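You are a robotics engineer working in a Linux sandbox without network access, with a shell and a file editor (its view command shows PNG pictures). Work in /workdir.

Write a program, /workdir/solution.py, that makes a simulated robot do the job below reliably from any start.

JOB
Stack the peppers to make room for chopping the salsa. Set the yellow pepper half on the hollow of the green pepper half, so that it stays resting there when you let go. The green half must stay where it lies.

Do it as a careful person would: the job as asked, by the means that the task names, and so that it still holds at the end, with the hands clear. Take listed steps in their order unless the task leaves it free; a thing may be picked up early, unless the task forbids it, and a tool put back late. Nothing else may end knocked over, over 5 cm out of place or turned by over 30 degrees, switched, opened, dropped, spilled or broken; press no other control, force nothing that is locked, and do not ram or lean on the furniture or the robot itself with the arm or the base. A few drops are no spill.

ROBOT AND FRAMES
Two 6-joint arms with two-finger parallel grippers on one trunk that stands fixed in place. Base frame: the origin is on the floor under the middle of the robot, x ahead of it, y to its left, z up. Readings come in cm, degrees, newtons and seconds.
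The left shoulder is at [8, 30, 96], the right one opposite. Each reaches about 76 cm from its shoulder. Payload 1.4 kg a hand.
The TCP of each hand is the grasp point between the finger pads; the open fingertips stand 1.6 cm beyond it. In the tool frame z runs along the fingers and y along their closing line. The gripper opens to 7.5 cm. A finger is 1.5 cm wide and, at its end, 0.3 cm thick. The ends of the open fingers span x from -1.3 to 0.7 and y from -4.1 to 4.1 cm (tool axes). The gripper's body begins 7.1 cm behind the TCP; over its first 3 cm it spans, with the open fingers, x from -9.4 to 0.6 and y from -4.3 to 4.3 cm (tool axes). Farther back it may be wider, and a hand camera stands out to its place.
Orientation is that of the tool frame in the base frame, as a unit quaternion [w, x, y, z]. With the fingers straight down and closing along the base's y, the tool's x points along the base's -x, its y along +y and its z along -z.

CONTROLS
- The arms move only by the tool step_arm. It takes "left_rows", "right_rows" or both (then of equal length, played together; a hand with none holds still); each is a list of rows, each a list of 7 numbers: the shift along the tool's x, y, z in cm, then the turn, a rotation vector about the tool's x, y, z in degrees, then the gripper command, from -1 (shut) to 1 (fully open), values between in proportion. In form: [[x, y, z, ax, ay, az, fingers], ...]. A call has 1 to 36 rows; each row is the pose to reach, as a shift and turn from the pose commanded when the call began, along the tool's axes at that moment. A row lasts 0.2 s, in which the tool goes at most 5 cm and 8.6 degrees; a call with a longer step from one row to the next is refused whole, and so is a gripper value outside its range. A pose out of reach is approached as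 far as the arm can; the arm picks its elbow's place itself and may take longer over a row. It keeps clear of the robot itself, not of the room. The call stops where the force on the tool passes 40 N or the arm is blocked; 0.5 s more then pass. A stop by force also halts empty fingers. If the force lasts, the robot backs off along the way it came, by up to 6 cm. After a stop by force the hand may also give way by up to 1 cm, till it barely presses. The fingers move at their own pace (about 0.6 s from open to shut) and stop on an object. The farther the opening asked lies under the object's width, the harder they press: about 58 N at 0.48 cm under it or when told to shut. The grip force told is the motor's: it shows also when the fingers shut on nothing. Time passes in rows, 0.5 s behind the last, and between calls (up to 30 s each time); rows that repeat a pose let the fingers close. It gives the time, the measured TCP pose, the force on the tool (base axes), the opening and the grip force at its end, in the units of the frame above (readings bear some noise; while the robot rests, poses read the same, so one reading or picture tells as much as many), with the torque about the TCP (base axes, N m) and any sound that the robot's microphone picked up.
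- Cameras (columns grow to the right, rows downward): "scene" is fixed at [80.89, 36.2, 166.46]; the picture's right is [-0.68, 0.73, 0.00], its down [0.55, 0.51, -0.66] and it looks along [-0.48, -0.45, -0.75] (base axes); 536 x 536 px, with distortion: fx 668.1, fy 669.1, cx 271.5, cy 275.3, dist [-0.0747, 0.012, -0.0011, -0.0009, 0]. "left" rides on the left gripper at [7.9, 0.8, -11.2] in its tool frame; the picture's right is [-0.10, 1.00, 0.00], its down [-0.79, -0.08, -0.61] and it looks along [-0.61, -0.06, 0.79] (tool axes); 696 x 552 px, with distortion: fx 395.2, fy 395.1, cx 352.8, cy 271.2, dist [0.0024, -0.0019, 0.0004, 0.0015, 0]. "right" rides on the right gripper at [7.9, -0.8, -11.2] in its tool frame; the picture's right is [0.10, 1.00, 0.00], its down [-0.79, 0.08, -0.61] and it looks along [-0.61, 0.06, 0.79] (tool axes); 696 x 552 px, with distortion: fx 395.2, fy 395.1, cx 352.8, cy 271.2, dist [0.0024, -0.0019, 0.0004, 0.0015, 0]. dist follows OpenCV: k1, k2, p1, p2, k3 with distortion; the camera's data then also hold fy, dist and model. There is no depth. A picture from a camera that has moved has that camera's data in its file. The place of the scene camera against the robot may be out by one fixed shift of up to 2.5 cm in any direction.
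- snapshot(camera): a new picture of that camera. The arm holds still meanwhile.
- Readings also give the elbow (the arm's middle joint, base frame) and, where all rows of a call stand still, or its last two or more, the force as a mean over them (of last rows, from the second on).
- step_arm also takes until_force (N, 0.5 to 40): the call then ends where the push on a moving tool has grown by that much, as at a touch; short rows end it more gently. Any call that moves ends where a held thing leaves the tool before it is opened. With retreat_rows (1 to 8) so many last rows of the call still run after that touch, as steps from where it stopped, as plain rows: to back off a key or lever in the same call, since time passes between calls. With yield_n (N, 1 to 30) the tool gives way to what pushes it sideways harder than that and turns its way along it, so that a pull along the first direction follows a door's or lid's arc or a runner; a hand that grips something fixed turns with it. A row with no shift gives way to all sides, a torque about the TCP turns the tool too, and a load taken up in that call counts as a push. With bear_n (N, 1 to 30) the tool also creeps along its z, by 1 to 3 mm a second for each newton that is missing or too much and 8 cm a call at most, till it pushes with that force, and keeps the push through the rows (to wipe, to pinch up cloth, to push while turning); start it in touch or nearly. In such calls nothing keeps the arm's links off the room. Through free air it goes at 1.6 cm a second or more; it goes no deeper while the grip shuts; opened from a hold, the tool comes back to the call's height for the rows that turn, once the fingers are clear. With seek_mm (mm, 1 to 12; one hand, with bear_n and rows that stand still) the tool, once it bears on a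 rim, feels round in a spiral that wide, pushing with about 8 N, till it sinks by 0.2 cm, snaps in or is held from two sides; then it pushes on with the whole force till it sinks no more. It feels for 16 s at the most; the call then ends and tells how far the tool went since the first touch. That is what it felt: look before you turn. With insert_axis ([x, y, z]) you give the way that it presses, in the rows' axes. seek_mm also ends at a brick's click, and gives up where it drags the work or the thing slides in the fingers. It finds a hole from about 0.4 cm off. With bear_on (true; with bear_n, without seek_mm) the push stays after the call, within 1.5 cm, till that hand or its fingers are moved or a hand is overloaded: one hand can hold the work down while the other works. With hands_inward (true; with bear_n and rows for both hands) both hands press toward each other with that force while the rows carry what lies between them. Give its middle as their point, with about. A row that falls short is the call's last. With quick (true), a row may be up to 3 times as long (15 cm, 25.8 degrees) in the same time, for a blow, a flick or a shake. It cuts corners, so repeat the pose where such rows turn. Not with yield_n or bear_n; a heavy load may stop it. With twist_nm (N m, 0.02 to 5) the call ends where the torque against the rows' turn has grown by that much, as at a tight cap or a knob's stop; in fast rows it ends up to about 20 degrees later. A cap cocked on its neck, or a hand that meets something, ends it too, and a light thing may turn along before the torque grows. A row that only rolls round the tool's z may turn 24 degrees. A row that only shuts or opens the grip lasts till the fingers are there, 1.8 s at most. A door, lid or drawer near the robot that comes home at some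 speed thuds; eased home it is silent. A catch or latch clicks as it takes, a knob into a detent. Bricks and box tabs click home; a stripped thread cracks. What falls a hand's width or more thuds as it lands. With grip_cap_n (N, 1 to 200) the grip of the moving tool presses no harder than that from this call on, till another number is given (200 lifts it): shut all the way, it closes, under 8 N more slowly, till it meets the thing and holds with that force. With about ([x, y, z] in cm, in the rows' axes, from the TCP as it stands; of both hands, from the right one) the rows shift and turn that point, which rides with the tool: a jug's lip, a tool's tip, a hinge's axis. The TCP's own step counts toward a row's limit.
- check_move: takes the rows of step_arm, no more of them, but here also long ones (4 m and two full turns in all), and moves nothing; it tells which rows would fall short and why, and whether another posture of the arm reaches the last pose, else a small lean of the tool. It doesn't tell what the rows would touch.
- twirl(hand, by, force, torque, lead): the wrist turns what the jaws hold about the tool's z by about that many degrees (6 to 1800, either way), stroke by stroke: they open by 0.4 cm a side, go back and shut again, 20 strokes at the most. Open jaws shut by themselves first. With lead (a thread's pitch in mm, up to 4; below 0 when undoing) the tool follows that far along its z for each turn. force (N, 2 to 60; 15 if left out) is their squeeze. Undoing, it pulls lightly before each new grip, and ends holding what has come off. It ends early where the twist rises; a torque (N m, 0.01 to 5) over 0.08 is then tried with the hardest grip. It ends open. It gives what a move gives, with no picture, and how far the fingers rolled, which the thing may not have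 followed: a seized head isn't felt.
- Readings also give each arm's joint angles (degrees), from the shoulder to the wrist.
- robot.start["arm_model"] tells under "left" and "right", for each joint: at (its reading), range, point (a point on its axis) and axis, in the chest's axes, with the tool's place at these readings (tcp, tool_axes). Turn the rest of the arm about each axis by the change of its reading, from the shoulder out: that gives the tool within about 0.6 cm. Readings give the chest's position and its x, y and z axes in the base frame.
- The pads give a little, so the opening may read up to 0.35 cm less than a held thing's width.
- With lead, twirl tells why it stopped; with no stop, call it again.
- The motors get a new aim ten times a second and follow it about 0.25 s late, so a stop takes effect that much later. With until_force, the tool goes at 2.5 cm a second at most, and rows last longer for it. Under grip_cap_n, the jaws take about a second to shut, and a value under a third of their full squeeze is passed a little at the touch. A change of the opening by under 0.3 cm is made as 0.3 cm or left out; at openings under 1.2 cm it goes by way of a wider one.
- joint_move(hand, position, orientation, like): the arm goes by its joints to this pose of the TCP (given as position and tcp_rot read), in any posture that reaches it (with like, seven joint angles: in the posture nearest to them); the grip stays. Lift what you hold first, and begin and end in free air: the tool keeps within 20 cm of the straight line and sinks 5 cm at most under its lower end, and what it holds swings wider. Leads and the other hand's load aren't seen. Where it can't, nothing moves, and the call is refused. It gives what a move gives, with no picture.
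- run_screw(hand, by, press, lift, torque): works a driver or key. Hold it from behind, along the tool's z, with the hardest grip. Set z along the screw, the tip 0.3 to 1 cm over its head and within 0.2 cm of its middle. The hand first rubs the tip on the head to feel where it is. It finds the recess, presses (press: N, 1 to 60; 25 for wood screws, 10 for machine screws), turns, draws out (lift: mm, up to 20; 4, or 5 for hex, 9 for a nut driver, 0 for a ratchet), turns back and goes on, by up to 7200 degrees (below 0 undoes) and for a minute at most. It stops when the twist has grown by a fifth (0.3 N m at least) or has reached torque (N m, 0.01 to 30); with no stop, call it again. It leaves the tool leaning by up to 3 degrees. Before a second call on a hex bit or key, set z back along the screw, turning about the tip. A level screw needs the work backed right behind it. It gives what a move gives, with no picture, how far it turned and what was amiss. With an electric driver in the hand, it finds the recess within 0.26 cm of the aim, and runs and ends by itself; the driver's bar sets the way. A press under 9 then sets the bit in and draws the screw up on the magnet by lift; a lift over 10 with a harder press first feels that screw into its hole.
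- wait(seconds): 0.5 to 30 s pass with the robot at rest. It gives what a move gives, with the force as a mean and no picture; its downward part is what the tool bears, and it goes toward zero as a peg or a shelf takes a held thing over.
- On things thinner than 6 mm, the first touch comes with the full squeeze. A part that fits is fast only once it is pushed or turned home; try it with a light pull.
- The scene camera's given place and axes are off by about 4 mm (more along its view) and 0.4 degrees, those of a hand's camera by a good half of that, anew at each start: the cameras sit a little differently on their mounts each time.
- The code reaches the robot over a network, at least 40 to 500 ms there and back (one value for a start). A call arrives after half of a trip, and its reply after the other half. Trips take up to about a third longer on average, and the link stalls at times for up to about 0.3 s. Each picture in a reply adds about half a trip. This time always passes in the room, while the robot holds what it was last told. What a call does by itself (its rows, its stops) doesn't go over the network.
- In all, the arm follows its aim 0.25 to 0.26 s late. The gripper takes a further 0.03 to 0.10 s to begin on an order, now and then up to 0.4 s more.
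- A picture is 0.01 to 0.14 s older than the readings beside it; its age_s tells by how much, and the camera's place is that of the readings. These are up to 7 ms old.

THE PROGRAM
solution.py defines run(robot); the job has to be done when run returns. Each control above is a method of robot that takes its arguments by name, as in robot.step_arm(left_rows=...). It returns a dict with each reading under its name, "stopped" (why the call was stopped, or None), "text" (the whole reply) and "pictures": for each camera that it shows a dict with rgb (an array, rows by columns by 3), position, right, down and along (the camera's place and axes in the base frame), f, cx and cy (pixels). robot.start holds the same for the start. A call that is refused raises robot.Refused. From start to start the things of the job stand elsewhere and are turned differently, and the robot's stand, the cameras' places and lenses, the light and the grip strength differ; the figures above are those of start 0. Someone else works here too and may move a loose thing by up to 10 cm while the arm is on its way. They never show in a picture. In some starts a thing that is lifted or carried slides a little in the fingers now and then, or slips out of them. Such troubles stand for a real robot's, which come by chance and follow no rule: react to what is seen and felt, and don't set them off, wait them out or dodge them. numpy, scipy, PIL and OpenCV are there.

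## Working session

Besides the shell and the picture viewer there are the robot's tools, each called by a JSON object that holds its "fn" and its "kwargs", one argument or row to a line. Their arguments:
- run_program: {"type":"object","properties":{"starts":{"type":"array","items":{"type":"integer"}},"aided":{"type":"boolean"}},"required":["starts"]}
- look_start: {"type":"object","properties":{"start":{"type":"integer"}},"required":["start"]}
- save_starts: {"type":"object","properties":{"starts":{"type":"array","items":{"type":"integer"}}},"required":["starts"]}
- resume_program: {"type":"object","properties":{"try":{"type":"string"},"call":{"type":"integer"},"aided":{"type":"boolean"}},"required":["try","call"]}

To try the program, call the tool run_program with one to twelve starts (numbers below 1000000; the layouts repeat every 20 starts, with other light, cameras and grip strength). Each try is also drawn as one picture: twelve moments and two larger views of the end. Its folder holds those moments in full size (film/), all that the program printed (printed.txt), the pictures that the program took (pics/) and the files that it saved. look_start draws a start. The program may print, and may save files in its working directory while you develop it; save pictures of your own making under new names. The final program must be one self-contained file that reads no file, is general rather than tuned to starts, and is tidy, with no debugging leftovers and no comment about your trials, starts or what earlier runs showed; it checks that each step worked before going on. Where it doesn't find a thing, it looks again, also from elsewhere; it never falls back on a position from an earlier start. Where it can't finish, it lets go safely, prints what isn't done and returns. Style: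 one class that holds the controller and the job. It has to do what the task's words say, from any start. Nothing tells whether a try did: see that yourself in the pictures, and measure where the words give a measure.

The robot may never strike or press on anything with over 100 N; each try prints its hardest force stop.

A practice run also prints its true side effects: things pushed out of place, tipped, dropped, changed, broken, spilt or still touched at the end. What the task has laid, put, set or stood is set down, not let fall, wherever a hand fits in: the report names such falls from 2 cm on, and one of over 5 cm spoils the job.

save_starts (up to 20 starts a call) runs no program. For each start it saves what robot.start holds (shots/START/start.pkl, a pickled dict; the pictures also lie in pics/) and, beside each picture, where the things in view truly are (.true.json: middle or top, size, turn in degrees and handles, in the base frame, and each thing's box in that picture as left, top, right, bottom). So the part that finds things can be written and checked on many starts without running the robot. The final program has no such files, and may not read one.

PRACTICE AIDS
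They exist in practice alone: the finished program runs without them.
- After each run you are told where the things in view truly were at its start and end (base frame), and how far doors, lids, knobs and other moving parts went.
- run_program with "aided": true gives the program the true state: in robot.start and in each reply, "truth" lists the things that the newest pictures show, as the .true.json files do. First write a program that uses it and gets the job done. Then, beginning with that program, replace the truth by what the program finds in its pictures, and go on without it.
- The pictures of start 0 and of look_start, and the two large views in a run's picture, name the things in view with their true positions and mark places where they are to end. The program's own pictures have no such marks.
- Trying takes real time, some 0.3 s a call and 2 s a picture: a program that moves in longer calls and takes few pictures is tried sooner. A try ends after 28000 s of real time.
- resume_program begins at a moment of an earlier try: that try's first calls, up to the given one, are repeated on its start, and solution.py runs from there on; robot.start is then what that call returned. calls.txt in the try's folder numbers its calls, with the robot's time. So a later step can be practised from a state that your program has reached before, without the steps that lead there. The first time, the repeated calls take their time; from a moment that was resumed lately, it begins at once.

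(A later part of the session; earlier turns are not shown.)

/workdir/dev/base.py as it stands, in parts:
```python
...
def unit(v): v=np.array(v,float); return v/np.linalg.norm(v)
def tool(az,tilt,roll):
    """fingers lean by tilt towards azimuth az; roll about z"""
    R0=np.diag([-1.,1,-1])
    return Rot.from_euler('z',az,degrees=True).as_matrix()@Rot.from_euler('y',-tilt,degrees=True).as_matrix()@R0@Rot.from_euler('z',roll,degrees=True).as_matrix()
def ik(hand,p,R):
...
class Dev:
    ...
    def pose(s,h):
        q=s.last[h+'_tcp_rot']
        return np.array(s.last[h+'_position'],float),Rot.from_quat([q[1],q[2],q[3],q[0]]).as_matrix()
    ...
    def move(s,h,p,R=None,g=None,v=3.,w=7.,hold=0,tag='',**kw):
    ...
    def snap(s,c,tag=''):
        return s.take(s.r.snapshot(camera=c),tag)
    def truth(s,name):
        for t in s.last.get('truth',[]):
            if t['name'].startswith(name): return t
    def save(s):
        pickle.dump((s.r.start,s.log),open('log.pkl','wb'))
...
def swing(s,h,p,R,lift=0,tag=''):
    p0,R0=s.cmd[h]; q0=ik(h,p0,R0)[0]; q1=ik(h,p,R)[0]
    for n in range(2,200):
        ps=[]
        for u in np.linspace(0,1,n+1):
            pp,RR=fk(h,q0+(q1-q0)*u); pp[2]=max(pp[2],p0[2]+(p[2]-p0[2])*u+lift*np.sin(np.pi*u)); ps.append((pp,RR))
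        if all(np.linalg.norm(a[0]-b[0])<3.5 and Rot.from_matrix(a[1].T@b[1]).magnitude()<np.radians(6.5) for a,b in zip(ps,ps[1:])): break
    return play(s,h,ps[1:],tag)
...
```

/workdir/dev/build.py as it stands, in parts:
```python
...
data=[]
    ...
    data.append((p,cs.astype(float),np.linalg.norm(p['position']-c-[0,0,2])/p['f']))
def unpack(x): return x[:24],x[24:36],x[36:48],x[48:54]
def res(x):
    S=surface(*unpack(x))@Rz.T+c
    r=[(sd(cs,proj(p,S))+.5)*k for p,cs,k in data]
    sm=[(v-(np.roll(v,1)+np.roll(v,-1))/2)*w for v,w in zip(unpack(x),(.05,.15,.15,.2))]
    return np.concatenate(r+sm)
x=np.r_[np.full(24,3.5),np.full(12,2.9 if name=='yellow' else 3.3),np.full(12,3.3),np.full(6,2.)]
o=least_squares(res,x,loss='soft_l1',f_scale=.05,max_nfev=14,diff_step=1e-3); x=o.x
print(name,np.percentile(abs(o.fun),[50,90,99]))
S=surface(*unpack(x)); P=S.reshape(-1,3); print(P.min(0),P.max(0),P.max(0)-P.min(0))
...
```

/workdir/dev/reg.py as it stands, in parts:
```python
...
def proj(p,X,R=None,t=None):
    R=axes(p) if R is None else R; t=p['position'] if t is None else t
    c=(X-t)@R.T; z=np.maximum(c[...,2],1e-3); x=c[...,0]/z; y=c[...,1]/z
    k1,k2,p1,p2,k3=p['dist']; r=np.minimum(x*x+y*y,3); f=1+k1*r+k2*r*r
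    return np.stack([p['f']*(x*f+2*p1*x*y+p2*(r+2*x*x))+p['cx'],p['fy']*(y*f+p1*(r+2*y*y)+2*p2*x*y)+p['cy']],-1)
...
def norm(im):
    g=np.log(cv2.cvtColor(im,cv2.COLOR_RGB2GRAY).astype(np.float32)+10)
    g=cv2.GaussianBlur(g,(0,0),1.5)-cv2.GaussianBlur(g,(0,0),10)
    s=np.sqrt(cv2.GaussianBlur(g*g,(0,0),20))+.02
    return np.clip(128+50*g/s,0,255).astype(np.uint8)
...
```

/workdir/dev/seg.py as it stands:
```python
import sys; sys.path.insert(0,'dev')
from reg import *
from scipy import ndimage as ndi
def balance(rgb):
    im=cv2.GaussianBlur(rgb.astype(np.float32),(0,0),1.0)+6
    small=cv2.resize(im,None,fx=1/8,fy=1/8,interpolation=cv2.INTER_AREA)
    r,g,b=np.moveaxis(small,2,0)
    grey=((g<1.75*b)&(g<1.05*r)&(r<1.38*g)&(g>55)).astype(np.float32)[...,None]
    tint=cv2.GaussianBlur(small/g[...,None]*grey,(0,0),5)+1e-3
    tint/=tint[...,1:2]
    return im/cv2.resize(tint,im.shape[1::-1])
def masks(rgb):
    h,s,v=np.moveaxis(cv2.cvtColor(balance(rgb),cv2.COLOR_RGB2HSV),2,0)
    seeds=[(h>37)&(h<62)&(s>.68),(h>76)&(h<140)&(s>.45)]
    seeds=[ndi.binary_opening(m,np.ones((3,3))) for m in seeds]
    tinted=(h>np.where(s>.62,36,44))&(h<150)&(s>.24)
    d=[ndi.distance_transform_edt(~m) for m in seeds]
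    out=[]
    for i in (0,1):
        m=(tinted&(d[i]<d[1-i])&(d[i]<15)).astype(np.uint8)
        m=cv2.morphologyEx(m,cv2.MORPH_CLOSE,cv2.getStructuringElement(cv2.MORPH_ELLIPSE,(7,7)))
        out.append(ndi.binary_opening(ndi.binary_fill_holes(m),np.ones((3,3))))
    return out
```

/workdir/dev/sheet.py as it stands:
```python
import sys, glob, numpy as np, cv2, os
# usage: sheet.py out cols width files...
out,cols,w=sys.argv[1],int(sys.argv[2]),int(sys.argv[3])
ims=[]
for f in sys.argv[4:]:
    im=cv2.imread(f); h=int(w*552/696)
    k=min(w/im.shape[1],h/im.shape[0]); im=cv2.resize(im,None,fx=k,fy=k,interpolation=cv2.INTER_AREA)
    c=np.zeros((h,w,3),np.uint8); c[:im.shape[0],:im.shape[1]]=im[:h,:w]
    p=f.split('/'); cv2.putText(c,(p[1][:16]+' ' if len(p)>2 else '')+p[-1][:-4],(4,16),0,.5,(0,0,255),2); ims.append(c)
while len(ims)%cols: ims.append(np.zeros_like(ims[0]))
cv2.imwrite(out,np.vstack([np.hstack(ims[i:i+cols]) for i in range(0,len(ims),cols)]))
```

```bash
cd /workdir; python3 - <<'E'
s=open('dev/build.py').read()
s=s.replace("(.05,.15,.15,.2)","(.08,.3,.25,.3)").replace("max_nfev=14,diff_step=1e-3","max_nfev=30,diff_step=2e-3,x_scale=1.")
s=s.replace("def unpack(x): return x[:24],x[24:36],x[36:48],x[48:54]","def unpack(x): return x[:24],x[24:36],x[36:60],x[60:72]")
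s=s.replace("np.full(12,3.3),np.full(6,2.)]","np.full(24,3.3),np.full(12,2.)]\nx0=pickle.load(open(f'dev/model_{name}.pkl','rb')); x[:36]=x0[:36]; x[36:60]=x0[:24]*.92; x[60:]=x0[:24:2]*.6")
s=s.replace("    return np.concatenate(r+sm)","    a,b,cc,d=unpack(x); sm+=[.06*(cc-.95*a),.1*(d-.65*cc[::2])]\n    return np.concatenate(r+sm)")
s+='''
ims=[]
for p,cs,k in data[::2][:12]:
    im=p['rgb'].copy(); uv=proj(p,S@Rz.T+c); m=np.zeros(im.shape[:2],np.uint8)
    for r in uv: cv2.fillPoly(m,[np.int32(r*16)],1,shift=4)
    cv2.drawContours(im,cv2.findContours(m,0,1)[0],-1,(255,0,255)); cv2.polylines(im,[np.int32(uv[-1])],True,(0,255,255))
    for u in cs.astype(int): im[u[1],u[0]]=255
    u=uv.reshape(-1,2).mean(0); ims.append(cv2.warpAffine(im,np.array([[1.3,0,140-1.3*u[0]],[0,1.3,140-1.3*u[1]]]),(280,280)))
cv2.imwrite(f'dev/f_{name}.png',np.vstack([np.hstack(ims[:6]),np.hstack(ims[6:])])[...,::-1])
'''
open('dev/build.py','w').write(s)
E
(python3 dev/build.py yellow) > dev/by.txt 2>&1 & (python3 dev/build.py green) > dev/bg.txt 2>&1; wait; cat dev/by.txt dev/bg.txt; python3 -c "
import cv2,numpy as np
cv2.imwrite('dev/s.png',np.vstack([cv2.imread(f'dev/f_{n}.png') for n in ('yellow','green')]))"
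```

```text
yellow [0.04 0.14 0.31]
[-3.58 -3.78  0.07] [3.51 3.68 3.18] [7.09 7.46 3.1 ]
[3.4  3.58 3.44 3.62 3.92 3.8  3.64 3.6  3.62 3.72 3.73 3.7  3.39 3.59
 4.01 3.94 3.9  3.8  3.78 3.77 3.98 4.17 3.95 3.27]
[2.69 3.   2.88 2.74 2.87 2.93 2.9  2.51 2.58 3.03 3.16 2.86]
[3.1  3.36 3.26 3.41 3.63 3.4  3.01 3.17 3.31 3.22 3.4  3.5  3.25 3.46
 3.72 3.61 3.5  3.54 3.61 3.66 3.56 3.84 3.67 2.96]
[2.64 2.63 2.77 2.76 2.36 2.35 2.37 2.74 2.81 2.73 3.03 2.8 ]
green [0.03 0.12 0.39]
[-4.54 -3.5   0.09] [4.51 3.71 3.53] [9.05 7.21 3.44]
[2.27 4.03 4.55 4.2  3.81 3.62 3.62 3.84 4.12 4.36 4.2  4.17 4.54 4.19
 3.7  3.37 3.23 3.3  3.46 3.57 3.46 2.96 2.05 1.17]
[3.5  3.35 3.22 3.32 3.4  3.32 3.07 3.22 3.44 3.53 3.48 3.49]
[3.23 4.56 4.6  3.89 3.5  3.08 2.75 2.27 3.68 3.89 3.86 2.38 4.39 2.76
 3.24 2.8  2.62 2.88 3.02 3.11 3.27 3.34 3.   2.75]
[1.91 3.02 2.82 2.88 3.05 2.95 3.03 2.4  2.14 2.17 2.16 1.75]
```

View /workdir/dev/s.png

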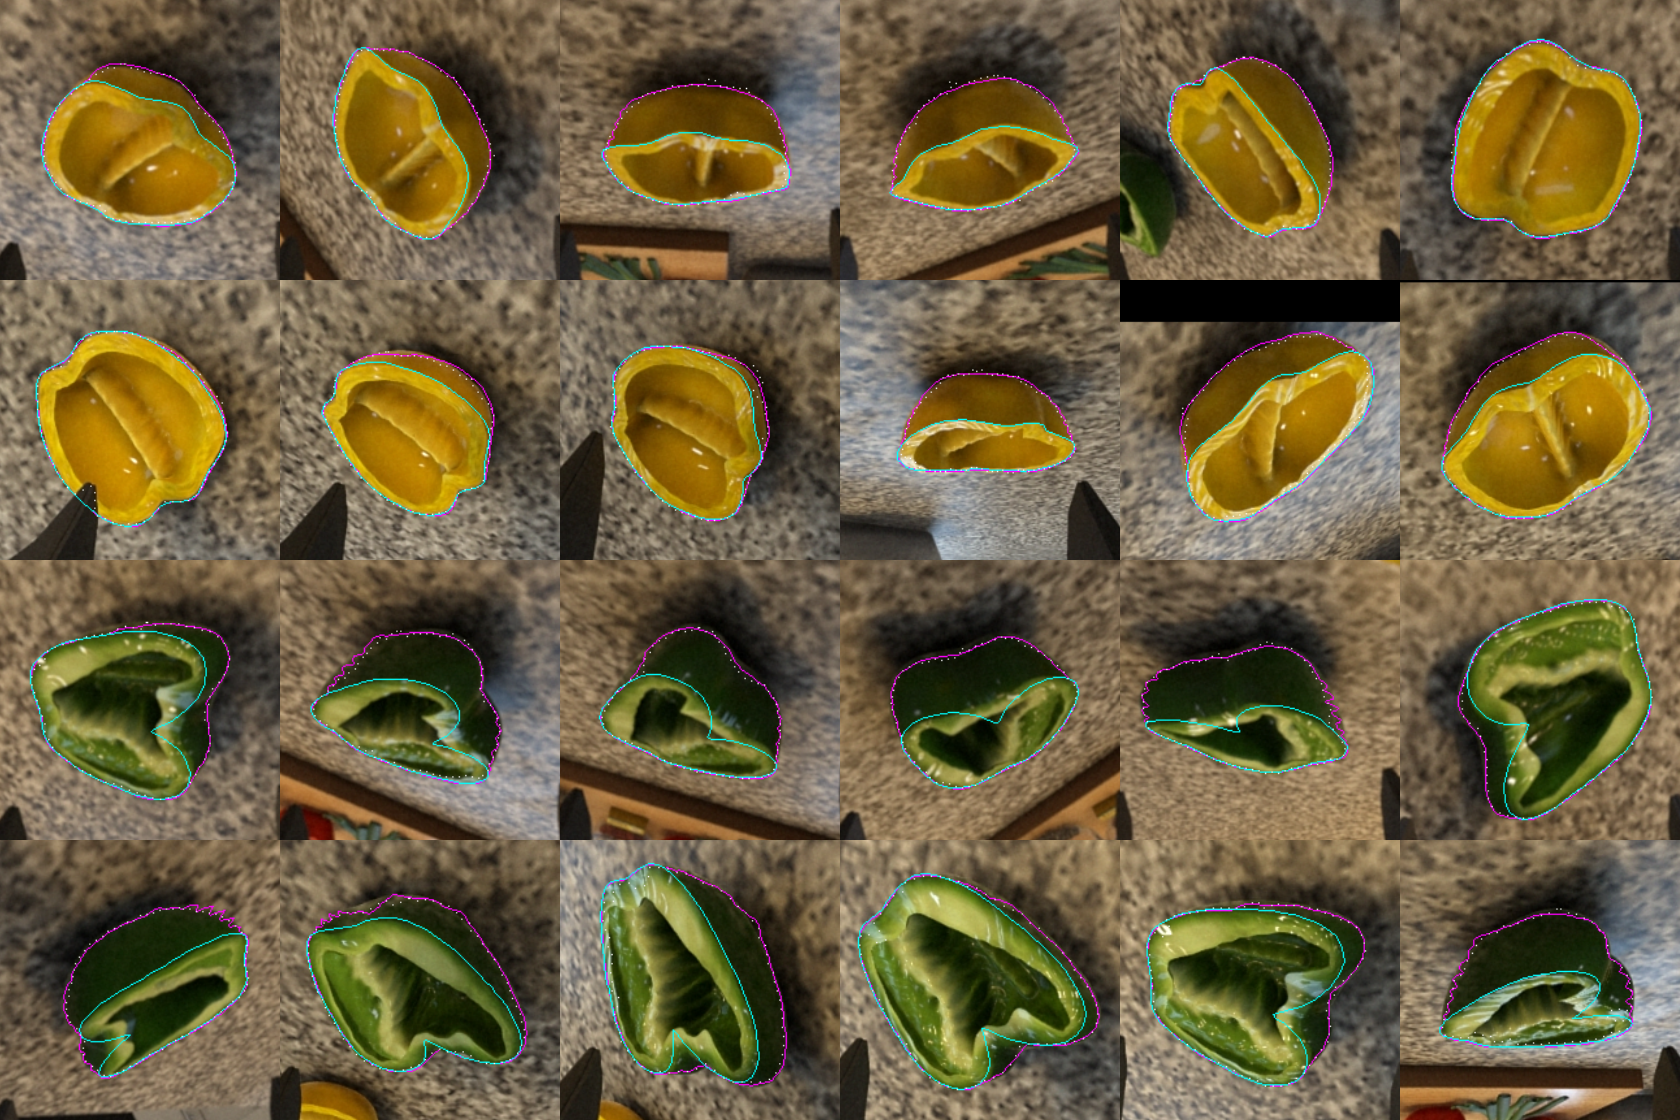

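```bash
cd /workdir; python3 - <<'E'
s=open('dev/seg.py').read()
a=s.index('def masks')
s=s[:a]+'''def masks(rgb):
    h,s,v=np.moveaxis(cv2.cvtColor(balance(rgb),cv2.COLOR_RGB2HSV),2,0)
    seeds=[(h>37)&(h<62)&(s>.68),(h>76)&(h<140)&(s>.45)]
    fringes=[(h<90)&((h>28)&(s>.64)|(h>44)&(s>.24)&(s*v>40)),(h>55)&(h<150)&(s>.24)]
    d=[ndi.distance_transform_edt(~ndi.binary_opening(m,np.ones((3,3)))) for m in seeds]
    out=[]
    for i in (0,1):
        m=(fringes[i]&(d[i]<d[1-i])&(d[i]<15)).astype(np.uint8)
        m=cv2.morphologyEx(m,cv2.MORPH_CLOSE,cv2.getStructuringElement(cv2.MORPH_ELLIPSE,(7,7)))
        out.append(ndi.binary_opening(ndi.binary_fill_holes(m),np.ones((3,3))))
    return out
'''
open('dev/seg.py','w').write(s)
s=open('dev/build.py').read()
s=s.replace("(.08,.3,.25,.3)","(.15,.4,.6,.8)").replace(".06*(cc-.95*a),.1*(d-.65*cc[::2])",".12*(cc-.95*a),.3*(d-.68*cc[::2])")
s=s.replace("    return np.concatenate(r+sm)","    r=np.concatenate(r); r=np.sign(r)*.05*np.sqrt(2*(np.sqrt(1+(r/.05)**2)-1))\n    return np.concatenate([r]+[.6*z for z in sm])").replace("loss='soft_l1',f_scale=.05,","")
s=s.replace("x[:36]=x0[:36]; x[36:60]=x0[:24]*.92; x[60:]=x0[:24:2]*.6","x0[:24]=np.maximum(x0[:24],2.4); x[:36]=x0[:36]; x[36:60]=x0[:24]*.95; x[60:]=x0[:24:2]*.65")
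open('dev/build.py','w').write(s)
E
(python3 dev/build.py yellow) > dev/by.txt 2>&1 & (python3 dev/build.py green) > dev/bg.txt 2>&1; wait; cat dev/by.txt dev/bg.txt
```

```text
yellow [0.03 0.08 0.15]
[-3.55 -3.75  0.07] [3.49 3.65 3.18] [7.04 7.41 3.1 ]
[3.38 3.56 3.45 3.61 3.89 3.77 3.62 3.59 3.63 3.71 3.71 3.68 3.37 3.56
 3.98 3.9  3.85 3.78 3.75 3.78 3.95 4.17 3.92 3.24]
[2.65 2.91 2.87 2.72 2.85 2.93 2.91 2.53 2.62 3.03 3.16 2.83]
[3.   3.25 3.11 3.31 3.56 3.41 3.2  3.22 3.29 3.26 3.41 3.45 3.24 3.4
 3.65 3.6  3.47 3.48 3.51 3.65 3.62 3.85 3.58 2.98]
[2.5  2.56 2.58 2.5  2.38 2.23 2.38 2.62 2.64 2.58 2.85 2.72]
green [0.03 0.09 0.2 ]
[-4.54 -3.5   0.09] [4.51 3.71 3.53] [9.05 7.21 3.44]
[2.53 4.05 4.54 4.2  3.81 3.62 3.62 3.84 4.13 4.36 4.19 4.17 4.54 4.19
 3.71 3.37 3.23 3.3  3.46 3.57 3.46 3.08 2.54 1.97]
[3.41 3.35 3.22 3.32 3.4  3.33 3.07 3.22 3.44 3.53 3.44 3.15]
[3.23 4.56 4.6  3.91 3.48 3.08 2.73 2.63 3.47 3.97 3.9  3.78 4.25 3.49
 2.9  2.74 2.76 2.91 3.01 3.12 3.25 3.32 2.98 2.81]
[1.96 2.98 2.84 2.87 3.06 2.92 2.82 2.49 2.13 2.18 2.12 1.72]
```

```bash
cd /workdir; python3 - <<'E'
import pickle, numpy as np
for n in ('yellow','green'):
    x=pickle.load(open(f'dev/model_{n}.pkl','rb'))
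    for k,v,off in (('rim',x[:24],.06),('top',x[24:36],.03),('belly',x[36:60],.06),('foot',x[60:],.06)):
        print(n,k,[int(round((a-off)*10)) for a in v])
E
cat > dev/vis.py <<'E'
import cv2
import numpy as np
from scipy import ndimage
from scipy.interpolate import CubicSpline
from scipy.optimize import least_squares
from scipy.spatial.transform import Rotation

COUNTER = 90.0
SHAPES = {
    "yellow": dict(
        rim=[33, 35, 34, 35, 38, 37, 36, 35, 36, 36, 36, 36, 33, 35, 39, 38, 38, 37, 37, 37, 39, 41, 39, 32],
        belly=[29, 32, 30, 32, 35, 34, 31, 32, 32, 32, 33, 34, 32, 33, 36, 35, 34, 34, 35, 36, 36, 38, 35, 29],
        foot=[24, 25, 25, 24, 23, 22, 23, 26, 26, 25, 28, 27],
        top=[26, 29, 28, 27, 28, 29, 29, 25, 26, 30, 31, 28]),
    "green": dict(
        rim=[25, 40, 45, 41, 37, 36, 36, 38, 41, 43, 41, 41, 45, 41, 36, 33, 32, 32, 34, 35, 34, 30, 25, 19],
        belly=[32, 45, 45, 38, 34, 30, 27, 26, 34, 39, 38, 37, 42, 34, 28, 27, 27, 29, 30, 31, 32, 33, 29, 27],
        foot=[19, 29, 28, 28, 30, 29, 28, 24, 21, 21, 21, 17],
        top=[34, 33, 32, 33, 34, 33, 30, 32, 34, 35, 34, 31]),
}
def turn(v): return Rotation.from_rotvec(v, degrees=True).as_matrix()
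def skin(shape):
    around = np.radians(np.arange(0, 360, 5))
    def ring(mm):
        return CubicSpline(np.linspace(0, 2*np.pi, len(mm)+1), mm+mm[:1], bc_type="periodic")(around)/10
    levels = np.array([0.01, 0.04, 0.09, 0.16, 0.25, 0.36, 0.49, 0.64, 0.81, 1.0])
    radius = CubicSpline(np.sqrt([0, 0.15, 0.6, 1]), [0*around]+[ring(shape[k]) for k in ("foot", "belly", "rim")])(np.sqrt(levels))
    return np.stack([radius*np.cos(around), radius*np.sin(around), levels[:, None]*ring(shape["top"])], -1)
SKIN={k:skin(v) for k,v in SHAPES.items()}
def make_view(p):
    axes = Rotation.from_matrix([p["right"], p["down"], p["along"]]).as_matrix()
    return dict(rgb=p["rgb"], axes=axes, eye=np.array(p["position"], float), dist=np.array(p["dist"], float),
                lens=np.array([[p["f"], 0, p["cx"]], [0, p["fy"], p["cy"]], [0, 0, 1.0]]),
                masks=colour_masks(p["rgb"]), hidden=np.zeros(p["rgb"].shape[:2], bool))
def project(view, points):
    local = (points-view["eye"]) @ view["axes"].T
    xy = local[..., :2]/np.maximum(local[..., 2:], 0.5)
    r2 = np.minimum((xy**2).sum(-1, keepdims=True), 2)
    k1, k2, p1, p2 = view["dist"][:4]
    xy = xy*(1+k1*r2+k2*r2**2+2*(xy@[p2, p1])[..., None])+r2*[p2, p1]
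    return xy*view["lens"].diagonal()[:2]+view["lens"][:2, 2]
def ray_to(view, px, z):
    xy = cv2.undistortPoints(np.array([[px]], float), view["lens"], view["dist"]).ravel()
    ray = np.append(xy, 1) @ view["axes"]
    return view["eye"]+ray*(z-view["eye"][2])/min(ray[2], -0.05)
def colour_masks(rgb):
    image = cv2.GaussianBlur(rgb.astype(np.float32), (0, 0), 1.0)+6
    small = cv2.resize(image, None, fx=1/8, fy=1/8, interpolation=cv2.INTER_AREA)
    r, g, b = np.moveaxis(small, 2, 0)
    grey = (g < 1.75*b) & (g < 1.05*r) & (r < 1.38*g) & (g > 55)
    tint = cv2.GaussianBlur(small*(grey/g)[..., None], (0, 0), 5)+1e-3
    image /= cv2.resize(tint/tint[..., 1:2], image.shape[1::-1])
    h, s, v = np.moveaxis(cv2.cvtColor(image, cv2.COLOR_RGB2HSV), 2, 0)
    cores = {"yellow": (h > 37) & (h < 62) & (s > 0.68), "green": (h > 76) & (h < 140) & (s > 0.45)}
    fringes = {"yellow": (h < 90) & ((h > 28) & (s > 0.64) | (h > 44) & (s > 0.24) & (s*v > 40)), "green": (h > 55) & (h < 150) & (s > 0.24)}
    away = {n: ndimage.distance_transform_edt(~ndimage.binary_opening(c, np.ones((3, 3)))) for n, c in cores.items()}
    nearest = np.minimum(np.minimum(*away.values()), 15)
    masks = {}
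    for name in cores:
        mask = (fringes[name] & (away[name] <= nearest)).astype(np.uint8)
        mask = cv2.morphologyEx(mask, cv2.MORPH_CLOSE, cv2.getStructuringElement(cv2.MORPH_ELLIPSE, (7, 7)))
        masks[name] = ndimage.binary_opening(ndimage.binary_fill_holes(mask), np.ones((3, 3)))
    return masks
def paint(view, outlines):
    mask = np.zeros(view["hidden"].shape, np.uint8)
    for o in outlines: cv2.fillPoly(mask, [np.int32(np.round(o*8))], 1, shift=3)
    return mask
def fit(view, name, p, R, spread, mask=None, hidden=None, rounds=4, field=None):
    mask = view["masks"][name] if mask is None else mask
    hidden = view["hidden"] if hidden is None else hidden
    if field is None: field = ndimage.distance_transform_edt(~mask)-ndimage.distance_transform_edt(mask)
    px = np.linalg.norm(p-view["eye"])/view["lens"][0, 0]
    mid=np.array([0,0,2.]); c=p+R@mid; body=(SKIN[name]-mid)@R.T
    spread=np.array(spread,float); free=spread>0
    def posed(x,pts):
        d=np.zeros(6); d[free]=x*spread[free]
        return c+d[:3]+pts@turn(d[3:]).T
    x=np.zeros(free.sum())
    for scale in [0.6,0.25,0.1,0.07][:rounds]:
        uv=project(view,posed(x,body))
        inner=cv2.erode(paint(view,uv),np.ones((3,3),np.uint8))|hidden
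        edge=body[ndimage.map_coordinates(inner,[uv[...,1],uv[...,0]],order=0,cval=1)==0]
        if len(edge)<15: return p,R,0,0
        def miss(x):
            uv=project(view,posed(x,edge))
            e=(ndimage.map_coordinates(field,uv.T[::-1],order=1,mode='nearest')+1.0)*px/scale
            return np.r_[np.sign(e)*np.sqrt(np.log1p(e*e))*(scale/.07)*np.sqrt(25/len(edge)),x]
        x=least_squares(miss,x,diff_step=None,max_nfev=8,ftol=1e-3).x
    d=np.zeros(6); d[free]=x*spread[free]; R=turn(d[3:])@R; p=c+d[:3]-R@mid
    model=paint(view,project(view,SKIN[name]@R.T+p))>0
    lab=ndimage.label(mask)[0]; blob=np.isin(lab,np.unique(lab[model&mask]))&mask
    iou=(model&blob&~hidden).sum()/max(1,((model|blob)&~hidden).sum())
    return p,R,iou,(model&~hidden).sum()/max(1,model.sum())
def search(view,name):
    lab,n=ndimage.label(view['masks'][name]); out=[]
    for k in range(1,n+1):
        blob=lab==k; c=ray_to(view,ndimage.center_of_mass(blob)[::-1],COUNTER+2)-[0,0,2]
        size=paint(view,project(view,SKIN[name]+c)).sum()
        if not .4*size<blob.sum()<1.6*size: continue
        field = ndimage.distance_transform_edt(~blob)-ndimage.distance_transform_edt(blob)
        r=[fit(view,name,c,turn([0,0,a]),[2,2,0,0,0,30],blob,rounds=3,field=field) for a in range(0,360,30)]
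        r.sort(key=lambda x:-x[2]); out.append(r)
    out.sort(key=lambda r:-r[0][2])
    return out
def yaw(R): return np.degrees(np.arctan2(R[1,0],R[0,0]))
E
cat > dev/t_scene.py <<'E'
import sys; sys.path.insert(0,'dev')
from vis import *
import pickle,json,time
np.set_printoptions(precision=2,suppress=True)
for s in range(20):
    t0=time.time()
    v=make_view(pickle.load(open(f'shots/{s}/start.pkl','rb'))['pictures']['scene'])
    T={t['name'].split()[0]:t for t in json.load(open(f'shots/{s}/pics/000_scene.true.json'))['things']}
    o=f'{s:2d}'
    for n in SKIN:
        r=search(v,n)
        if not r: o+=' NONE'; continue
        p,R,iou,_=r[0][0]; dy=lambda R:(yaw(R)-T[n]['yaw']+180)%360-180
        alt=max([x[2] for x in r[0] if abs((yaw(x[1])-yaw(R)+180)%360-180)>30])
        o+=f" | {n} {p[:2]-T[n]['centre'][:2]} {dy(R):5.0f} iou {iou:.3f} altyaw {alt:.3f} others {[round(float(x[0][2]),2) for x in r[1:]]}"
    print(o,round(time.time()-t0,1))
E
python3 dev/t_scene.py
```

```text
yellow rim [33, 35, 34, 35, 38, 37, 36, 35, 36, 36, 36, 36, 33, 35, 39, 38, 38, 37, 37, 37, 39, 41, 39, 32]
yellow top [26, 29, 28, 27, 28, 29, 29, 25, 26, 30, 31, 28]
yellow belly [29, 32, 30, 33, 35, 34, 31, 32, 32, 32, 33, 34, 32, 33, 36, 35, 34, 34, 35, 36, 36, 38, 35, 29]
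yellow foot [24, 25, 25, 24, 23, 22, 23, 26, 26, 25, 28, 27]
green rim [25, 40, 45, 41, 38, 36, 36, 38, 41, 43, 41, 41, 45, 41, 36, 33, 32, 32, 34, 35, 34, 30, 25, 19]
green top [34, 33, 32, 33, 34, 33, 30, 32, 34, 35, 34, 31]
green belly [32, 45, 45, 39, 34, 30, 27, 26, 34, 39, 38, 37, 42, 34, 28, 27, 27, 28, 30, 31, 32, 33, 29, 27]
green foot [19, 29, 28, 28, 30, 29, 28, 24, 21, 21, 21, 17]
 0 | yellow [-0.42  0.45]    -0 iou 0.951 altyaw 0.903 others [] | green [-0.7  -0.02]     2 iou 0.968 altyaw 0.818 others [0.72] 0.5
 1 | yellow [-1.28  0.35]     4 iou 0.948 altyaw 0.912 others [] | green [-1.25  0.29]     1 iou 0.970 altyaw 0.854 others [0.41] 0.5
 2 | yellow [ 0.37 -1.2 ]    -1 iou 0.963 altyaw 0.924 others [0.89, 0.48] | green [ 0.2  -0.99]     1 iou 0.895 altyaw 0.802 others [0.35] 0.9
 3 | yellow [-1.46 -0.32]   169 iou 0.932 altyaw 0.917 others [0.51, 0.3] | green [-1.58 -0.2 ]    -2 iou 0.938 altyaw 0.837 others [0.72] 0.8
 4 | yellow [ 0.28 -1.5 ]    -2 iou 0.941 altyaw 0.907 others [] | green [ 0.1  -1.62]    -0 iou 0.962 altyaw 0.816 others [0.78] 0.5
 5 | yellow [0.33 1.77]     0 iou 0.931 altyaw 0.900 others [] | green [-0.11  1.65]     1 iou 0.964 altyaw 0.838 others [0.8] 0.5
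 6 | yellow [0.41 1.42]    -1 iou 0.946 altyaw 0.909 others [0.65] | green [0.25 1.17]     7 iou 0.894 altyaw 0.802 others [] 0.5
 7 | yellow [ 0.29 -0.78]     1 iou 0.967 altyaw 0.929 others [] | green [ 0.4  -0.99]     1 iou 0.970 altyaw 0.829 others [0.78] 0.5
 8 | yellow [0.59 0.53]     1 iou 0.966 altyaw 0.931 others [] | green [0.53 0.45]     1 iou 0.968 altyaw 0.826 others [] 0.3
 9 | yellow [0.42 0.58]     1 iou 0.948 altyaw 0.893 others [] | green [0.33 0.44]     2 iou 0.969 altyaw 0.819 others [0.74] 0.5
10 | yellow [1.07 0.07]    14 iou 0.919 altyaw 0.917 others [] | green [ 1.04 -0.19]     1 iou 0.963 altyaw 0.812 others [0.61] 0.5
11 | yellow [0.36 0.84]    -7 iou 0.954 altyaw 0.924 others [] | green [0.55 0.52]    -0 iou 0.951 altyaw 0.814 others [] 0.4
12 | yellow [0.58 1.64]  -172 iou 0.904 altyaw 0.895 others [0.51] | green [0.63 1.29]    -2 iou 0.931 altyaw 0.807 others [] 0.5
13 | yellow [1.03 0.3 ]     6 iou 0.952 altyaw 0.919 others [] | green [1.02 0.26]     1 iou 0.958 altyaw 0.820 others [] 0.4
14 | yellow [-0.08 -1.22]    -3 iou 0.948 altyaw 0.916 others [] | green [-0.25 -1.28]     1 iou 0.970 altyaw 0.825 others [0.56] 0.6
15 | yellow [-1.   -0.72]    -3 iou 0.947 altyaw 0.913 others [] | green [-0.85 -0.93]     2 iou 0.971 altyaw 0.827 others [] 0.4
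16 | yellow [-1.16  0.83]    -0 iou 0.963 altyaw 0.900 others [] | green [-1.21  0.92]    -1 iou 0.976 altyaw 0.820 others [] 0.4
17 | yellow [-0.13  1.92]    -3 iou 0.949 altyaw 0.938 others [0.65, 0.49] | green [-0.02  1.73]     0 iou 0.958 altyaw 0.818 others [] 0.8
18 | yellow [-0.38 -2.09]   168 iou 0.921 altyaw 0.900 others [] | green [-0.32 -2.02]     1 iou 0.903 altyaw 0.859 others [0.63, 0.56, 0.51] 1.0
19 | yellow [ 0.79 -0.29]     5 iou 0.946 altyaw 0.924 others [0.66, 0.63] | green [ 0.84 -0.52]     0 iou 0.906 altyaw 0.811 others [] 0.8
```

```bash
cd /workdir; cat > dev/e3.py <<'E'
SIFT=cv2.SIFT_create()
def speckles(view,c,half=18,res=.07):
    g=np.arange(-half,half,res); X=np.stack(np.broadcast_arrays(c[0]+g[None,:],c[1]+g[:,None],COUNTER),-1)
    uv=project(view,X).astype(np.float32)
    im=np.log(cv2.remap(cv2.cvtColor(view['rgb'],cv2.COLOR_RGB2GRAY).astype(np.float32),uv[...,0],uv[...,1],cv2.INTER_LINEAR)+10)
    im=cv2.GaussianBlur(im,(0,0),1.3)-cv2.GaussianBlur(im,(0,0),9)
    im=np.uint8(np.clip(128+50*im/(np.sqrt(cv2.GaussianBlur(im*im,(0,0),18))+.02),0,255))
    k,d=SIFT.detectAndCompute(im,None); pt=np.array([x.pt for x in k])
    return np.c_[c[:2]-half+pt*res,np.full(len(pt),COUNTER)],d
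def finger_mask(view,p,R,gap):
    polys=[]
    for s in (1,-1):
        g=gap/2
        P=np.array([[x,s*y,z] for z,xs,ys in ((1.6,(-1.3,.7),(g,g+.35)),(-7.1,(-9.4,.6),(g,g+3.6))) for x in xs for y in ys])
        polys.append(cv2.convexHull(project(view,P@R.T+p).astype(np.float32))[:,0])
    P=np.array([[x,y,z] for z in (-6.5,-9) for x in (-12,.6) for y in (-9,9)])
    polys.append(cv2.convexHull(project(view,P@R.T+p).astype(np.float32))[:,0])
    return cv2.dilate(paint(view,polys),np.ones((13,13),np.uint8))>0
class X(Dev):
    def init(s):
        s.scene=make_view(s.r.start['pictures']['scene']); s.fix={h:(np.zeros(3),np.eye(3)) for h in s.g}; s.n=0
    def true(s,h):
        p,R=s.pose(h); return p+s.fix[h][0],s.fix[h][1]@R
    def look(s,h,c):
        v=make_view(s.snap(h)['pictures'][h]); a,da=speckles(s.scene,c); b,db=speckles(v,c)
        m=[x[0] for x in cv2.BFMatcher().knnMatch(db,da,k=2) if x[0].distance<.8*x[1].distance]
        a=a[[x.trainIdx for x in m]]; b=b[[x.queryIdx for x in m]]
        inl=cv2.findHomography(b[:,:2],a[:,:2],cv2.RANSAC,.15)[1].ravel()>0
        ok,rv,tv=cv2.solvePnP(a[inl],project(v,b[inl]),v['lens'],v['dist'],cv2.Rodrigues(v['axes'])[0],(-v['axes']@v['eye']).reshape(3,1),True)
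        A=cv2.Rodrigues(rv)[0]; eye=-A.T@tv.ravel(); dR=A.T@v['axes']; p,R=s.pose(h)
        s.fix[h]=(eye+dR@(p-v['eye'])-p,dR); v['axes']=A; v['eye']=eye
        v['hidden']=finger_mask(v,*s.true(h),s.last[h+'_finger_gap'])
        print('  look',h,inl.sum(),s.fix[h][0],Rot.from_matrix(dR).as_rotvec(degrees=True),'tcp',s.true(h)[0])
        return v
    def read(s,h,p,R): return p-s.fix[h][0],s.fix[h][1].T@R
    def nudge(s,h,p,R,**kw):
        pt,Rt=s.true(h); pc,Rc=s.cmd[h]
        return s.move(h,pc+p-pt,R@Rt.T@Rc,**kw)
    def show(s,v,*poses):
        im=v['rgb'].copy(); cv2.drawContours(im,cv2.findContours(v['hidden'].astype(np.uint8),0,1)[0],-1,(255,0,0))
        for n,p,R in poses:
            uv=project(v,SKIN[n]@R.T+p); cv2.drawContours(im,cv2.findContours(paint(v,uv),0,1)[0],-1,(255,0,255)); cv2.polylines(im,[np.int32(uv[-1])],True,(0,255,255))
        cv2.imwrite(f'v{s.n:02d}.png',im[...,::-1]); s.n+=1
    def tr(s,tag):
        for n in ('yellow','green'):
            t=s.truth(n)
            if t: print('  TRUE',tag,n,t['centre'],t.get('yaw'),'tilt',t.get('tilt'),t.get('foot_top_z'))
def tiltof(R): return np.degrees(np.arccos(min(1,R[2,2])))
def pinch(phi,tilt,side,depth):
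    rim=SKIN['yellow'][-1]; i=int(round(phi/5))%72
    t=rim[(i+4)%72]-rim[i-4]; n=unit([t[1],-t[0],0])
    R=tool(np.degrees(np.arctan2(-n[1],-n[0])),tilt,90*side)
    return rim[i]-.35*n+(depth-1.6)*R[:,2],R
def run(robot):
    d=X(robot); d.init(); h,o='left','right'
    yp,yR=search(d.scene,'yellow')[0][0][:2]; gp,gR=search(d.scene,'green')[0][0][:2]
    az=np.degrees(np.arctan2(yp[1]-30,yp[0]-6)); want=(az+180-yaw(yR))%360
    phi=min(list(range(70,151,5))+list(range(235,301,5)),key=lambda a:abs((a-want+180)%360-180))
    lp,lR=pinch(phi,TILT,SIDE,DEPTH); print('phi',phi,want)
    P,R=yp+yR@lp,yR@lR; print(ik(h,P,R))
    d.g[h]=-1+2*2.4/7.5
    d.swing(h,P-9*R[:,2],R,lift=2)
    for back in (4,2,0,None):
        v=d.look(h,yp); yp,yR,iou,vis=fit(v,'yellow',yp,yR,[2,2,.5,0,0,20]); d.show(v,('yellow',yp,yR)); print('yellow',yp,yaw(yR),iou,vis); d.tr('')
        P,R=yp+yR@lp,yR@lR
        if back is None: print('off',R.T@(d.true(h)[0]-P)); break
        d.nudge(h,P-back*R[:,2],R,v=1,tag='in')
    d.move(h,*d.cmd[h],g=-1,hold=6,grip_cap_n=CAP,tag='shut')
    v=d.look(h,yp); yp,yR,iou,vis=fit(v,'yellow',yp,yR,[.7,.7,.7,15,15,10]); d.show(v,('yellow',yp,yR)); print('yellow',yp,yaw(yR),tiltof(yR),iou,vis); d.tr('shut')
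    P,R=d.true(h); lp,lR=R.T@(yp-P),R.T@yR
    d.move(h,d.cmd[h][0]+[0,0,5],v=1,tag='lift')
    def held(tag):
        nonlocal lp,lR,gp,gR
        v=d.look(h,d.true(h)[0]); P,R=d.true(h)
        yp,yR,iou,vis=fit(v,'yellow',P+R@lp,R@lR,[.7,.7,.7,15,15,10]); lp,lR=R.T@(yp-P),R.T@yR
        print(tag,'yellow',yp,yaw(yR),tiltof(yR),iou,vis,'in hand',lp+2*lR[:,2])
        g=fit(v,'green',gp,gR,[1,1,.3,0,0,10],hidden=v['hidden']|ndimage.binary_dilation(v['masks']['yellow'],iterations=6)); print('   green',g[0],yaw(g[1]),g[2:])
        if g[2]>.8 and g[3]>.3: gp,gR=g[:2]
        d.show(v,('yellow',yp,yR),('green',gp,gR)); d.tr(tag); return yp,yR
    yp,yR=held('lifted')
    az=np.degrees(np.arctan2(gp[1]-30,gp[0]-6)); R=tool(az,PTILT,90*SIDE)
    Ro=tool(np.degrees(np.arctan2(gp[1]+30,gp[0]-6))+10,50,0); d.swing(o,gp+[0,0,4]-Ro@[0,0,14],Ro)
    def aim(up): return gp+gR@[.15,.35,0]+[0,0,2.5+2+up]-R@(lp+2*lR[:,2])
    d.swing(h,*d.read(h,aim(3),R)); yp,yR=held('over')
    for up in (1.2,.6,.2,-.2):
        d.nudge(h,aim(up),R,v=.5,tag='down'); held(f'up{up}')
    d.snap(o)
    d.move(h,*d.cmd[h],g=-1+2*2.0/7.5,hold=5,tag='open'); d.snap(o); d.tr('open')
    d.move(h,d.cmd[h][0]-8*R[:,2],v=1,tag='out'); d.snap(o); d.tr('out'); d.look(h,gp); d.r.wait(seconds=3); d.snap('scene'); d.tr('end'); d.save()
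E
(cat dev/base.py dev/vis.py; echo "TILT,PTILT,SIDE,DEPTH,CAP=25,25,1,1.5,6"; cat dev/e3.py) > solution.py
```

```text
(no output)
```

{"fn": "run_program", "kwargs": {
  "starts": [9],
  "aided": true
}}

```text
start 9: the program ran to its end; ended at 52 s after 31 calls; force stops 0; side effects: yellow pepper broken; picture: runs/005_start9/film.png
truly, at the start (base frame, cm): yellow pepper half middle [52.5, 27.4, 91.5], turned -78.0 degrees; green pepper half middle [43.8, 1.3, 91.8], turned -97.0 degrees; kitchen scale tare button middle [45.8, -73.1, 91.9], slid to -0.0 (shut 0.0, open 0.2); kitchen scale middle [54.0, -67.0, 90.9], turned -86.0 degrees; top pan unit pan drawer middle [54.6, -65.4, 77.0], slid to 0.0 (shut 0.0, open 47.5)
truly, at the end (base frame, cm): yellow pepper half middle [44.0, 1.9, 94.6], turned -117.0 degrees; green pepper half middle [43.8, 1.3, 91.8], turned -97.0 degrees; stock cube middle [67.9, -4.4, 92.3], turned -90.0 degrees; pepper bowl middle [68.7, -10.8, 93.7], turned -90.0 degrees; red pepper half middle [69.6, 1.5, 93.4], turned -87.0 degrees; tomato middle [72.2, 12.9, 94.1]; spring onion middle [73.1, 11.7, 92.3], turned -162.0 degrees; spring onion middle [73.5, 9.4, 92.2], turned -159.0 degrees; spring onion middle [74.7, 8.0, 92.2], turned -152.0 degrees; paprika bowl middle [74.6, -4.3, 93.7], turned -90.0 degrees; chopping board middle [74.8, 0.0, 90.9], turned -78.0 degrees; tomato middle [75.8, 16.5, 93.9]; oil bowl middle [76.7, -14.4, 93.7], turned -90.0 degrees; peeled onion middle [82.3, 6.9, 94.6], turned -90.0 degrees
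truly, parts that move: kitchen scale tare button slides from 0 (shut) to 2 (open) mm: -0 at the start, -0 to -0 on the way, -0 at the end; top pan unit pan drawer slides from 0 (shut) to 475 (open) mm: 0 at the start, 0 to 0 on the way, 0 at the end
-84.6] None []
  look left 536 [ 0.58  0.96 -0.35] [0.46 0.91 1.06] tcp [41.5   4.89 97.83]
up0.6 yellow [44.01  1.42 92.14] -120.2074436843858 9.724451301117302 0.9763532763532764 0.754525072455843 in hand [-0.99  2.33  5.12]
   green [44.23  1.54 89.61] -94.20950359782134 (np.float64(0.9245351804593511), np.float64(0.16293829332663065))
  TRUE up0.6 yellow [43.8, 2.1, 95.1] -117.0 tilt 3 [93.3, 96.9]
  TRUE up0.6 green [43.8, 1.3, 91.8] -97.0 tilt 0 [90.0, 93.6]
down left t 35.5 to [41.06  3.67 99.19] err [-0.1   0.32 -0.86] [1.37 1.41 0.6 ] F [3.9, -4.4, 0.8] gap 0.66 5.0 q [43.4, 13.5, 0.0, 94.1, 46.8, 92.6, -84.9] None []
  look left 530 [ 0.48  0.86 -0.38] [0.52 0.89 0.89] tcp [41.44  4.85 97.95]
up0.2 yellow [43.95  1.56 92.54] -120.09770357105947 8.905897175822615 0.9802622303679684 0.750925975629395 in hand [-0.85  2.31  4.84]
   green [44.19  1.57 89.68] -95.05886124175748 (np.float64(0.9278646664538781), np.float64(0.1860406411712735))
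  TRUE up0.2 yellow [43.8, 2.1, 95.3] -117.0 tilt 3 [93.5, 97.0]
  TRUE up0.2 green [43.8, 1.3, 91.8] -97.0 tilt 0 [90.0, 93.6]
down left t 37.7 to [41.26  3.52 98.77] err [-0.09  0.36 -0.52] [1.09 1.05 0.36] F [5.4, -4.4, 2.3] gap 0.66 4.8 q [43.4, 13.4, 0.0, 94.6, 45.6, 92.6, -84.9] None []
  look left 522 [ 0.48  0.87 -0.36] [0.49 0.88 0.89] tcp [41.65  4.75 97.89]
up-0.2 yellow [44.13  1.32 92.49] -119.49427607210964 9.822018645759284 0.9788469812132511 0.738576497150844 in hand [-0.94  2.28  4.89]
   green [44.12  1.69 89.86] -95.40841099987833 (np.float64(0.9472075576549042), np.float64(0.21241370883988026))
  TRUE up-0.2 yellow [44.0, 1.9, 95.3] -117.0 tilt 2 [93.6, 96.9]
  TRUE up-0.2 green [43.8, 1.3, 91.8] -97.0 tilt 0 [90.0, 93.6]
open left t 41.7 to [41.26  3.52 98.77] err [-0.05  0.22 -0.5 ] [0.73 0.72 0.28] F [3.2, -2.5, 0.5] gap 1.98 0.1 q [43.5, 13.3, 0.0, 95.0, 44.9, 92.6, -85.0] None []
  TRUE open yellow [44.0, 1.9, 94.6] -117.0 tilt 3 [92.9, 96.4]
  TRUE open green [43.8, 1.3, 91.8] -97.0 tilt 0 [90.0, 93.6]
out left t 45.0 to [ 38.55   5.53 106.02] err [ 0.05  0.48 -1.13] [2.05 1.24 0.31] F [0.2, 2.1, -4.8] gap 1.95 0.1 q [44.0, 7.4, 0.0, 86.5, 60.5, 93.4, -84.7] None []
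  TRUE out yellow [44.0, 1.9, 94.6] -117.0 tilt 3 [92.9, 96.4]
  TRUE out green [43.8, 1.3, 91.8] -97.0 tilt 0 [90.0, 93.6]
  look left 929 [ 0.49  0.84 -0.27] [0.54 0.81 1.06] tcp [ 39.09   6.85 104.62]
  TRUE end yellow [44.0, 1.9, 94.6] -117.0 tilt 3 [92.9, 96.4]
  TRUE end green [43.8, 1.3, 91.8] -97.0 tilt 0 [90.0, 93.6]
```

```bash
cd /workdir; cut -c1-220 runs/005_start9/printed.txt | grep -v "TRUE.*green" | head -42; head -14 runs/005_start9/calls.txt; python3 - <<'E'
import pickle
s,log=pickle.load(open('runs/005_start9/log.pkl','rb'))
for i,(t,r) in enumerate(log):
    for k in r:
        if k not in s and k not in ('taken',) and 'allow' not in k: print(i,t,k,':',str(r[k])[:300])
E
cd runs/005_start9; python3 ../../dev/sheet.py ../../dev/s.png 3 600 v02.png v03.png v04.png v05.png v06.png v10.png $(ls pics/*_right.png | tail -3)
```

```text
phi 255 254.85679500193476
(array([ -9.72,  16.7 , 102.22,  36.39,   4.04,  81.28]), np.float64(37.005055806670725))
 left t 4.4 err [-0.04 -0.07  0.02] [-0.4   0.33  0.44] None
  look left 651 [ 0.15  1.1  -0.08] [-0.92  0.58  1.  ] tcp [ 45.84  29.17 100.99]
yellow [52.79 27.96 89.99] -78.11829875788126 0.9636426592797784 0.963265306122449
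  TRUE  yellow [52.5, 27.4, 91.5] -78.0 tilt 0 [90.0, 93.1]
in left t 7.5 to [47.61 27.16 96.57] err [-0.02  0.09  0.37] [-0.58 -0.4   0.44] F [-0.6, 0.7, 2.0] gap 2.41 0.1 q [11.8, 10.1, 0.0, 101.7, 42.4, 95.1, -81.4] None []
  look left 501 [ 0.19  1.14 -0.09] [-0.88  0.57  0.99] tcp [47.78 28.39 96.85]
yellow [52.79 27.96 90.  ] -77.68375105954772 0.9622470747947508 0.8970117395944504
  TRUE  yellow [52.5, 27.4, 91.5] -78.0 tilt 0 [90.0, 93.1]
in left t 10.2 to [48.38 26.91 94.43] err [-0.05  0.1   0.42] [-0.41 -0.27 -0.07] F [-1.4, 0.7, 1.9] gap 2.41 0.2 q [12.0, 13.1, 0.0, 102.6, 39.3, 95.2, -81.4] None []
  look left 443 [ 0.23  1.15 -0.12] [-0.84  0.57  0.98] tcp [48.56 28.16 94.73]
yellow [52.78 27.97 90.03] -76.59684692649853 0.9646204846822131 0.8336326134433389
  TRUE  yellow [52.5, 27.4, 91.5] -78.0 tilt 0 [90.0, 93.1]
in left t 12.6 to [49.2  26.83 92.63] err [0.08 0.14 0.46] [-0.23 -0.3  -0.22] F [2.1, -0.7, 1.0] gap 2.41 0.1 q [11.9, 16.2, 0.0, 102.8, 36.0, 95.8, -80.1] None []
  look left 337 [ 0.23  1.17 -0.13] [-0.85  0.58  0.95] tcp [49.51 28.14 92.96]
yellow [52.81 28.   89.96] -74.88955455721964 0.9574953568585832 0.763784409357692
  TRUE  yellow [52.5, 27.4, 91.5] -78.0 tilt 0 [90.0, 93.1]
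off [ 0.12  0.13 -0.05]
shut left t 17.0 to [49.2  26.83 92.63] err [0.14 0.04 0.39] [-0.09 -0.63 -0.11] F [-0.8, 1.0, 1.2] gap 0.82 8.4 q [12.2, 16.3, 0.0, 103.0, 35.4, 96.1, -79.8] None []
  look left 395 [ 0.24  1.14 -0.11] [-0.87  0.56  0.95] tcp [49.58 28.01 92.91]
yellow [52.82 26.99 89.54] -77.87795793263487 4.362039805637799 0.9624304602268622 0.6312010137513493
  TRUE shut yellow [52.6, 27.0, 91.8] -85.0 tilt 6 [89.7, 93.8]
lift left t 20.5 to [49.2  26.83 97.63] err [-0.24  0.12 -1.16] [ 0.19  1.77 -0.19] F [0.7, 1.0, -2.5] gap 0.66 5.4 q [12.1, 15.8, 0.0, 94.7, 46.7, 95.9, -79.9] None []
  look left 518 [ 0.19  1.08 -0.16] [-0.74  0.68  0.93] tcp [49.15 28.03 96.31]
lifted yellow [52.57 27.16 91.37] -79.48420465645347 12.435223067485639 0.9767748553007546 0.7184252811997858 in hand [-0.8   2.36  4.23]
   green [44.13  1.74 90.  ] -95.42317770717382 (0, 0)
  TRUE lifted yellow [52.5, 27.2, 93.5] -80.0 tilt 4 [91.6, 95.4]
 right t 25.8 err [ 0.02  0.07 -0.1 ] [-0.62  0.08 -0.19] None
 left t 28.3 err [-0.01  0.18 -0.07] [0.45 0.3  0.51] None
  look left 552 [ 0.55  0.93 -0.28] [0.39 0.86 1.09] tcp [ 42.13   4.56 100.14]
over yellow [44.61  1.61 94.81] -118.08377536643381 7.3846732221681695 0.979080394116807 0.7354133333333334 in hand [-0.83  2.27  4.63]
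   green [44.12  1.72 89.81] -95.27651279253236 (np.float64(0.9461221688400824), np.float64(0.39796342477140484))
  TRUE over yellow [44.5, 1.9, 97.4] -116.0 tilt 4 [95.5, 99.2]
down left t 31.0 to [41.18  3.49 99.1 ] err [ 0.23  0.06 -0.2 ] [0.57 0.49 0.61] F [3.9, -2.5, 1.2] gap 0.66 5.0 q [43.5, 14.9, 0.0, 91.1, 48.5, 92.8, -84.7] None []
  look left 547 [ 0.53  0.92 -0.31] [0.51 0.85 1.02] tcp [41.94  4.47 98.59]
up1.2 yellow [44.44  1.24 93.15] -119.27443000637828 7.906869078197102 0.9776480637813212 0.7396446537514717 in hand [-0.87  2.24  4.83]
   green [44.12  1.71 89.88] -94.75574619121805 (np.float64(0.9360561056105611), np.float64(0.29441055645462466))
  TRUE up1.2 yellow [44.3, 1.7, 95.9] -117.0 tilt 2 [94.1, 97.6]
down left t 33.2 to [40.95  3.69 98.86] err [-0.03  0.24 -0.68] [1.23 1.1  0.63] F [3.6, -2.5, 0.7] gap 0.66 5.1 q [43.6, 14.1, 0.0, 93.5, 47.4, 92.8, -84.6] None []
  look left 536 [ 0.58  0.96 -0.35] [0.46 0.91 1.06] tcp [41.5   4.89 97.83]
up0.6 yellow [44.01  1.42 92.14] -120.2074436843858 9.724451301117302 0.9763532763532764 0.754525072455843 in hand [-0.99  2.33  5.12]
1 4.4 s step_arm
2 4.9 s snapshot
3 7.5 s step_arm
4 8.0 s snapshot
5 10.2 s step_arm
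6 10.6 s snapshot
7 12.6 s step_arm
8 13.0 s snapshot
9 17.0 s step_arm
10 17.5 s snapshot
11 20.5 s step_arm
12 20.9 s snapshot
13 25.8 s step_arm
14 28.3 s step_arm
8 shut left_mean force : [-1.1, 0.66, 1.0]
8 shut right_mean force : [-0.03, -0.03, 0.09]
24 open left_mean force : [3.05, -2.97, 1.12]
24 open right_mean force : [2.07, 0.91, 1.44]
```

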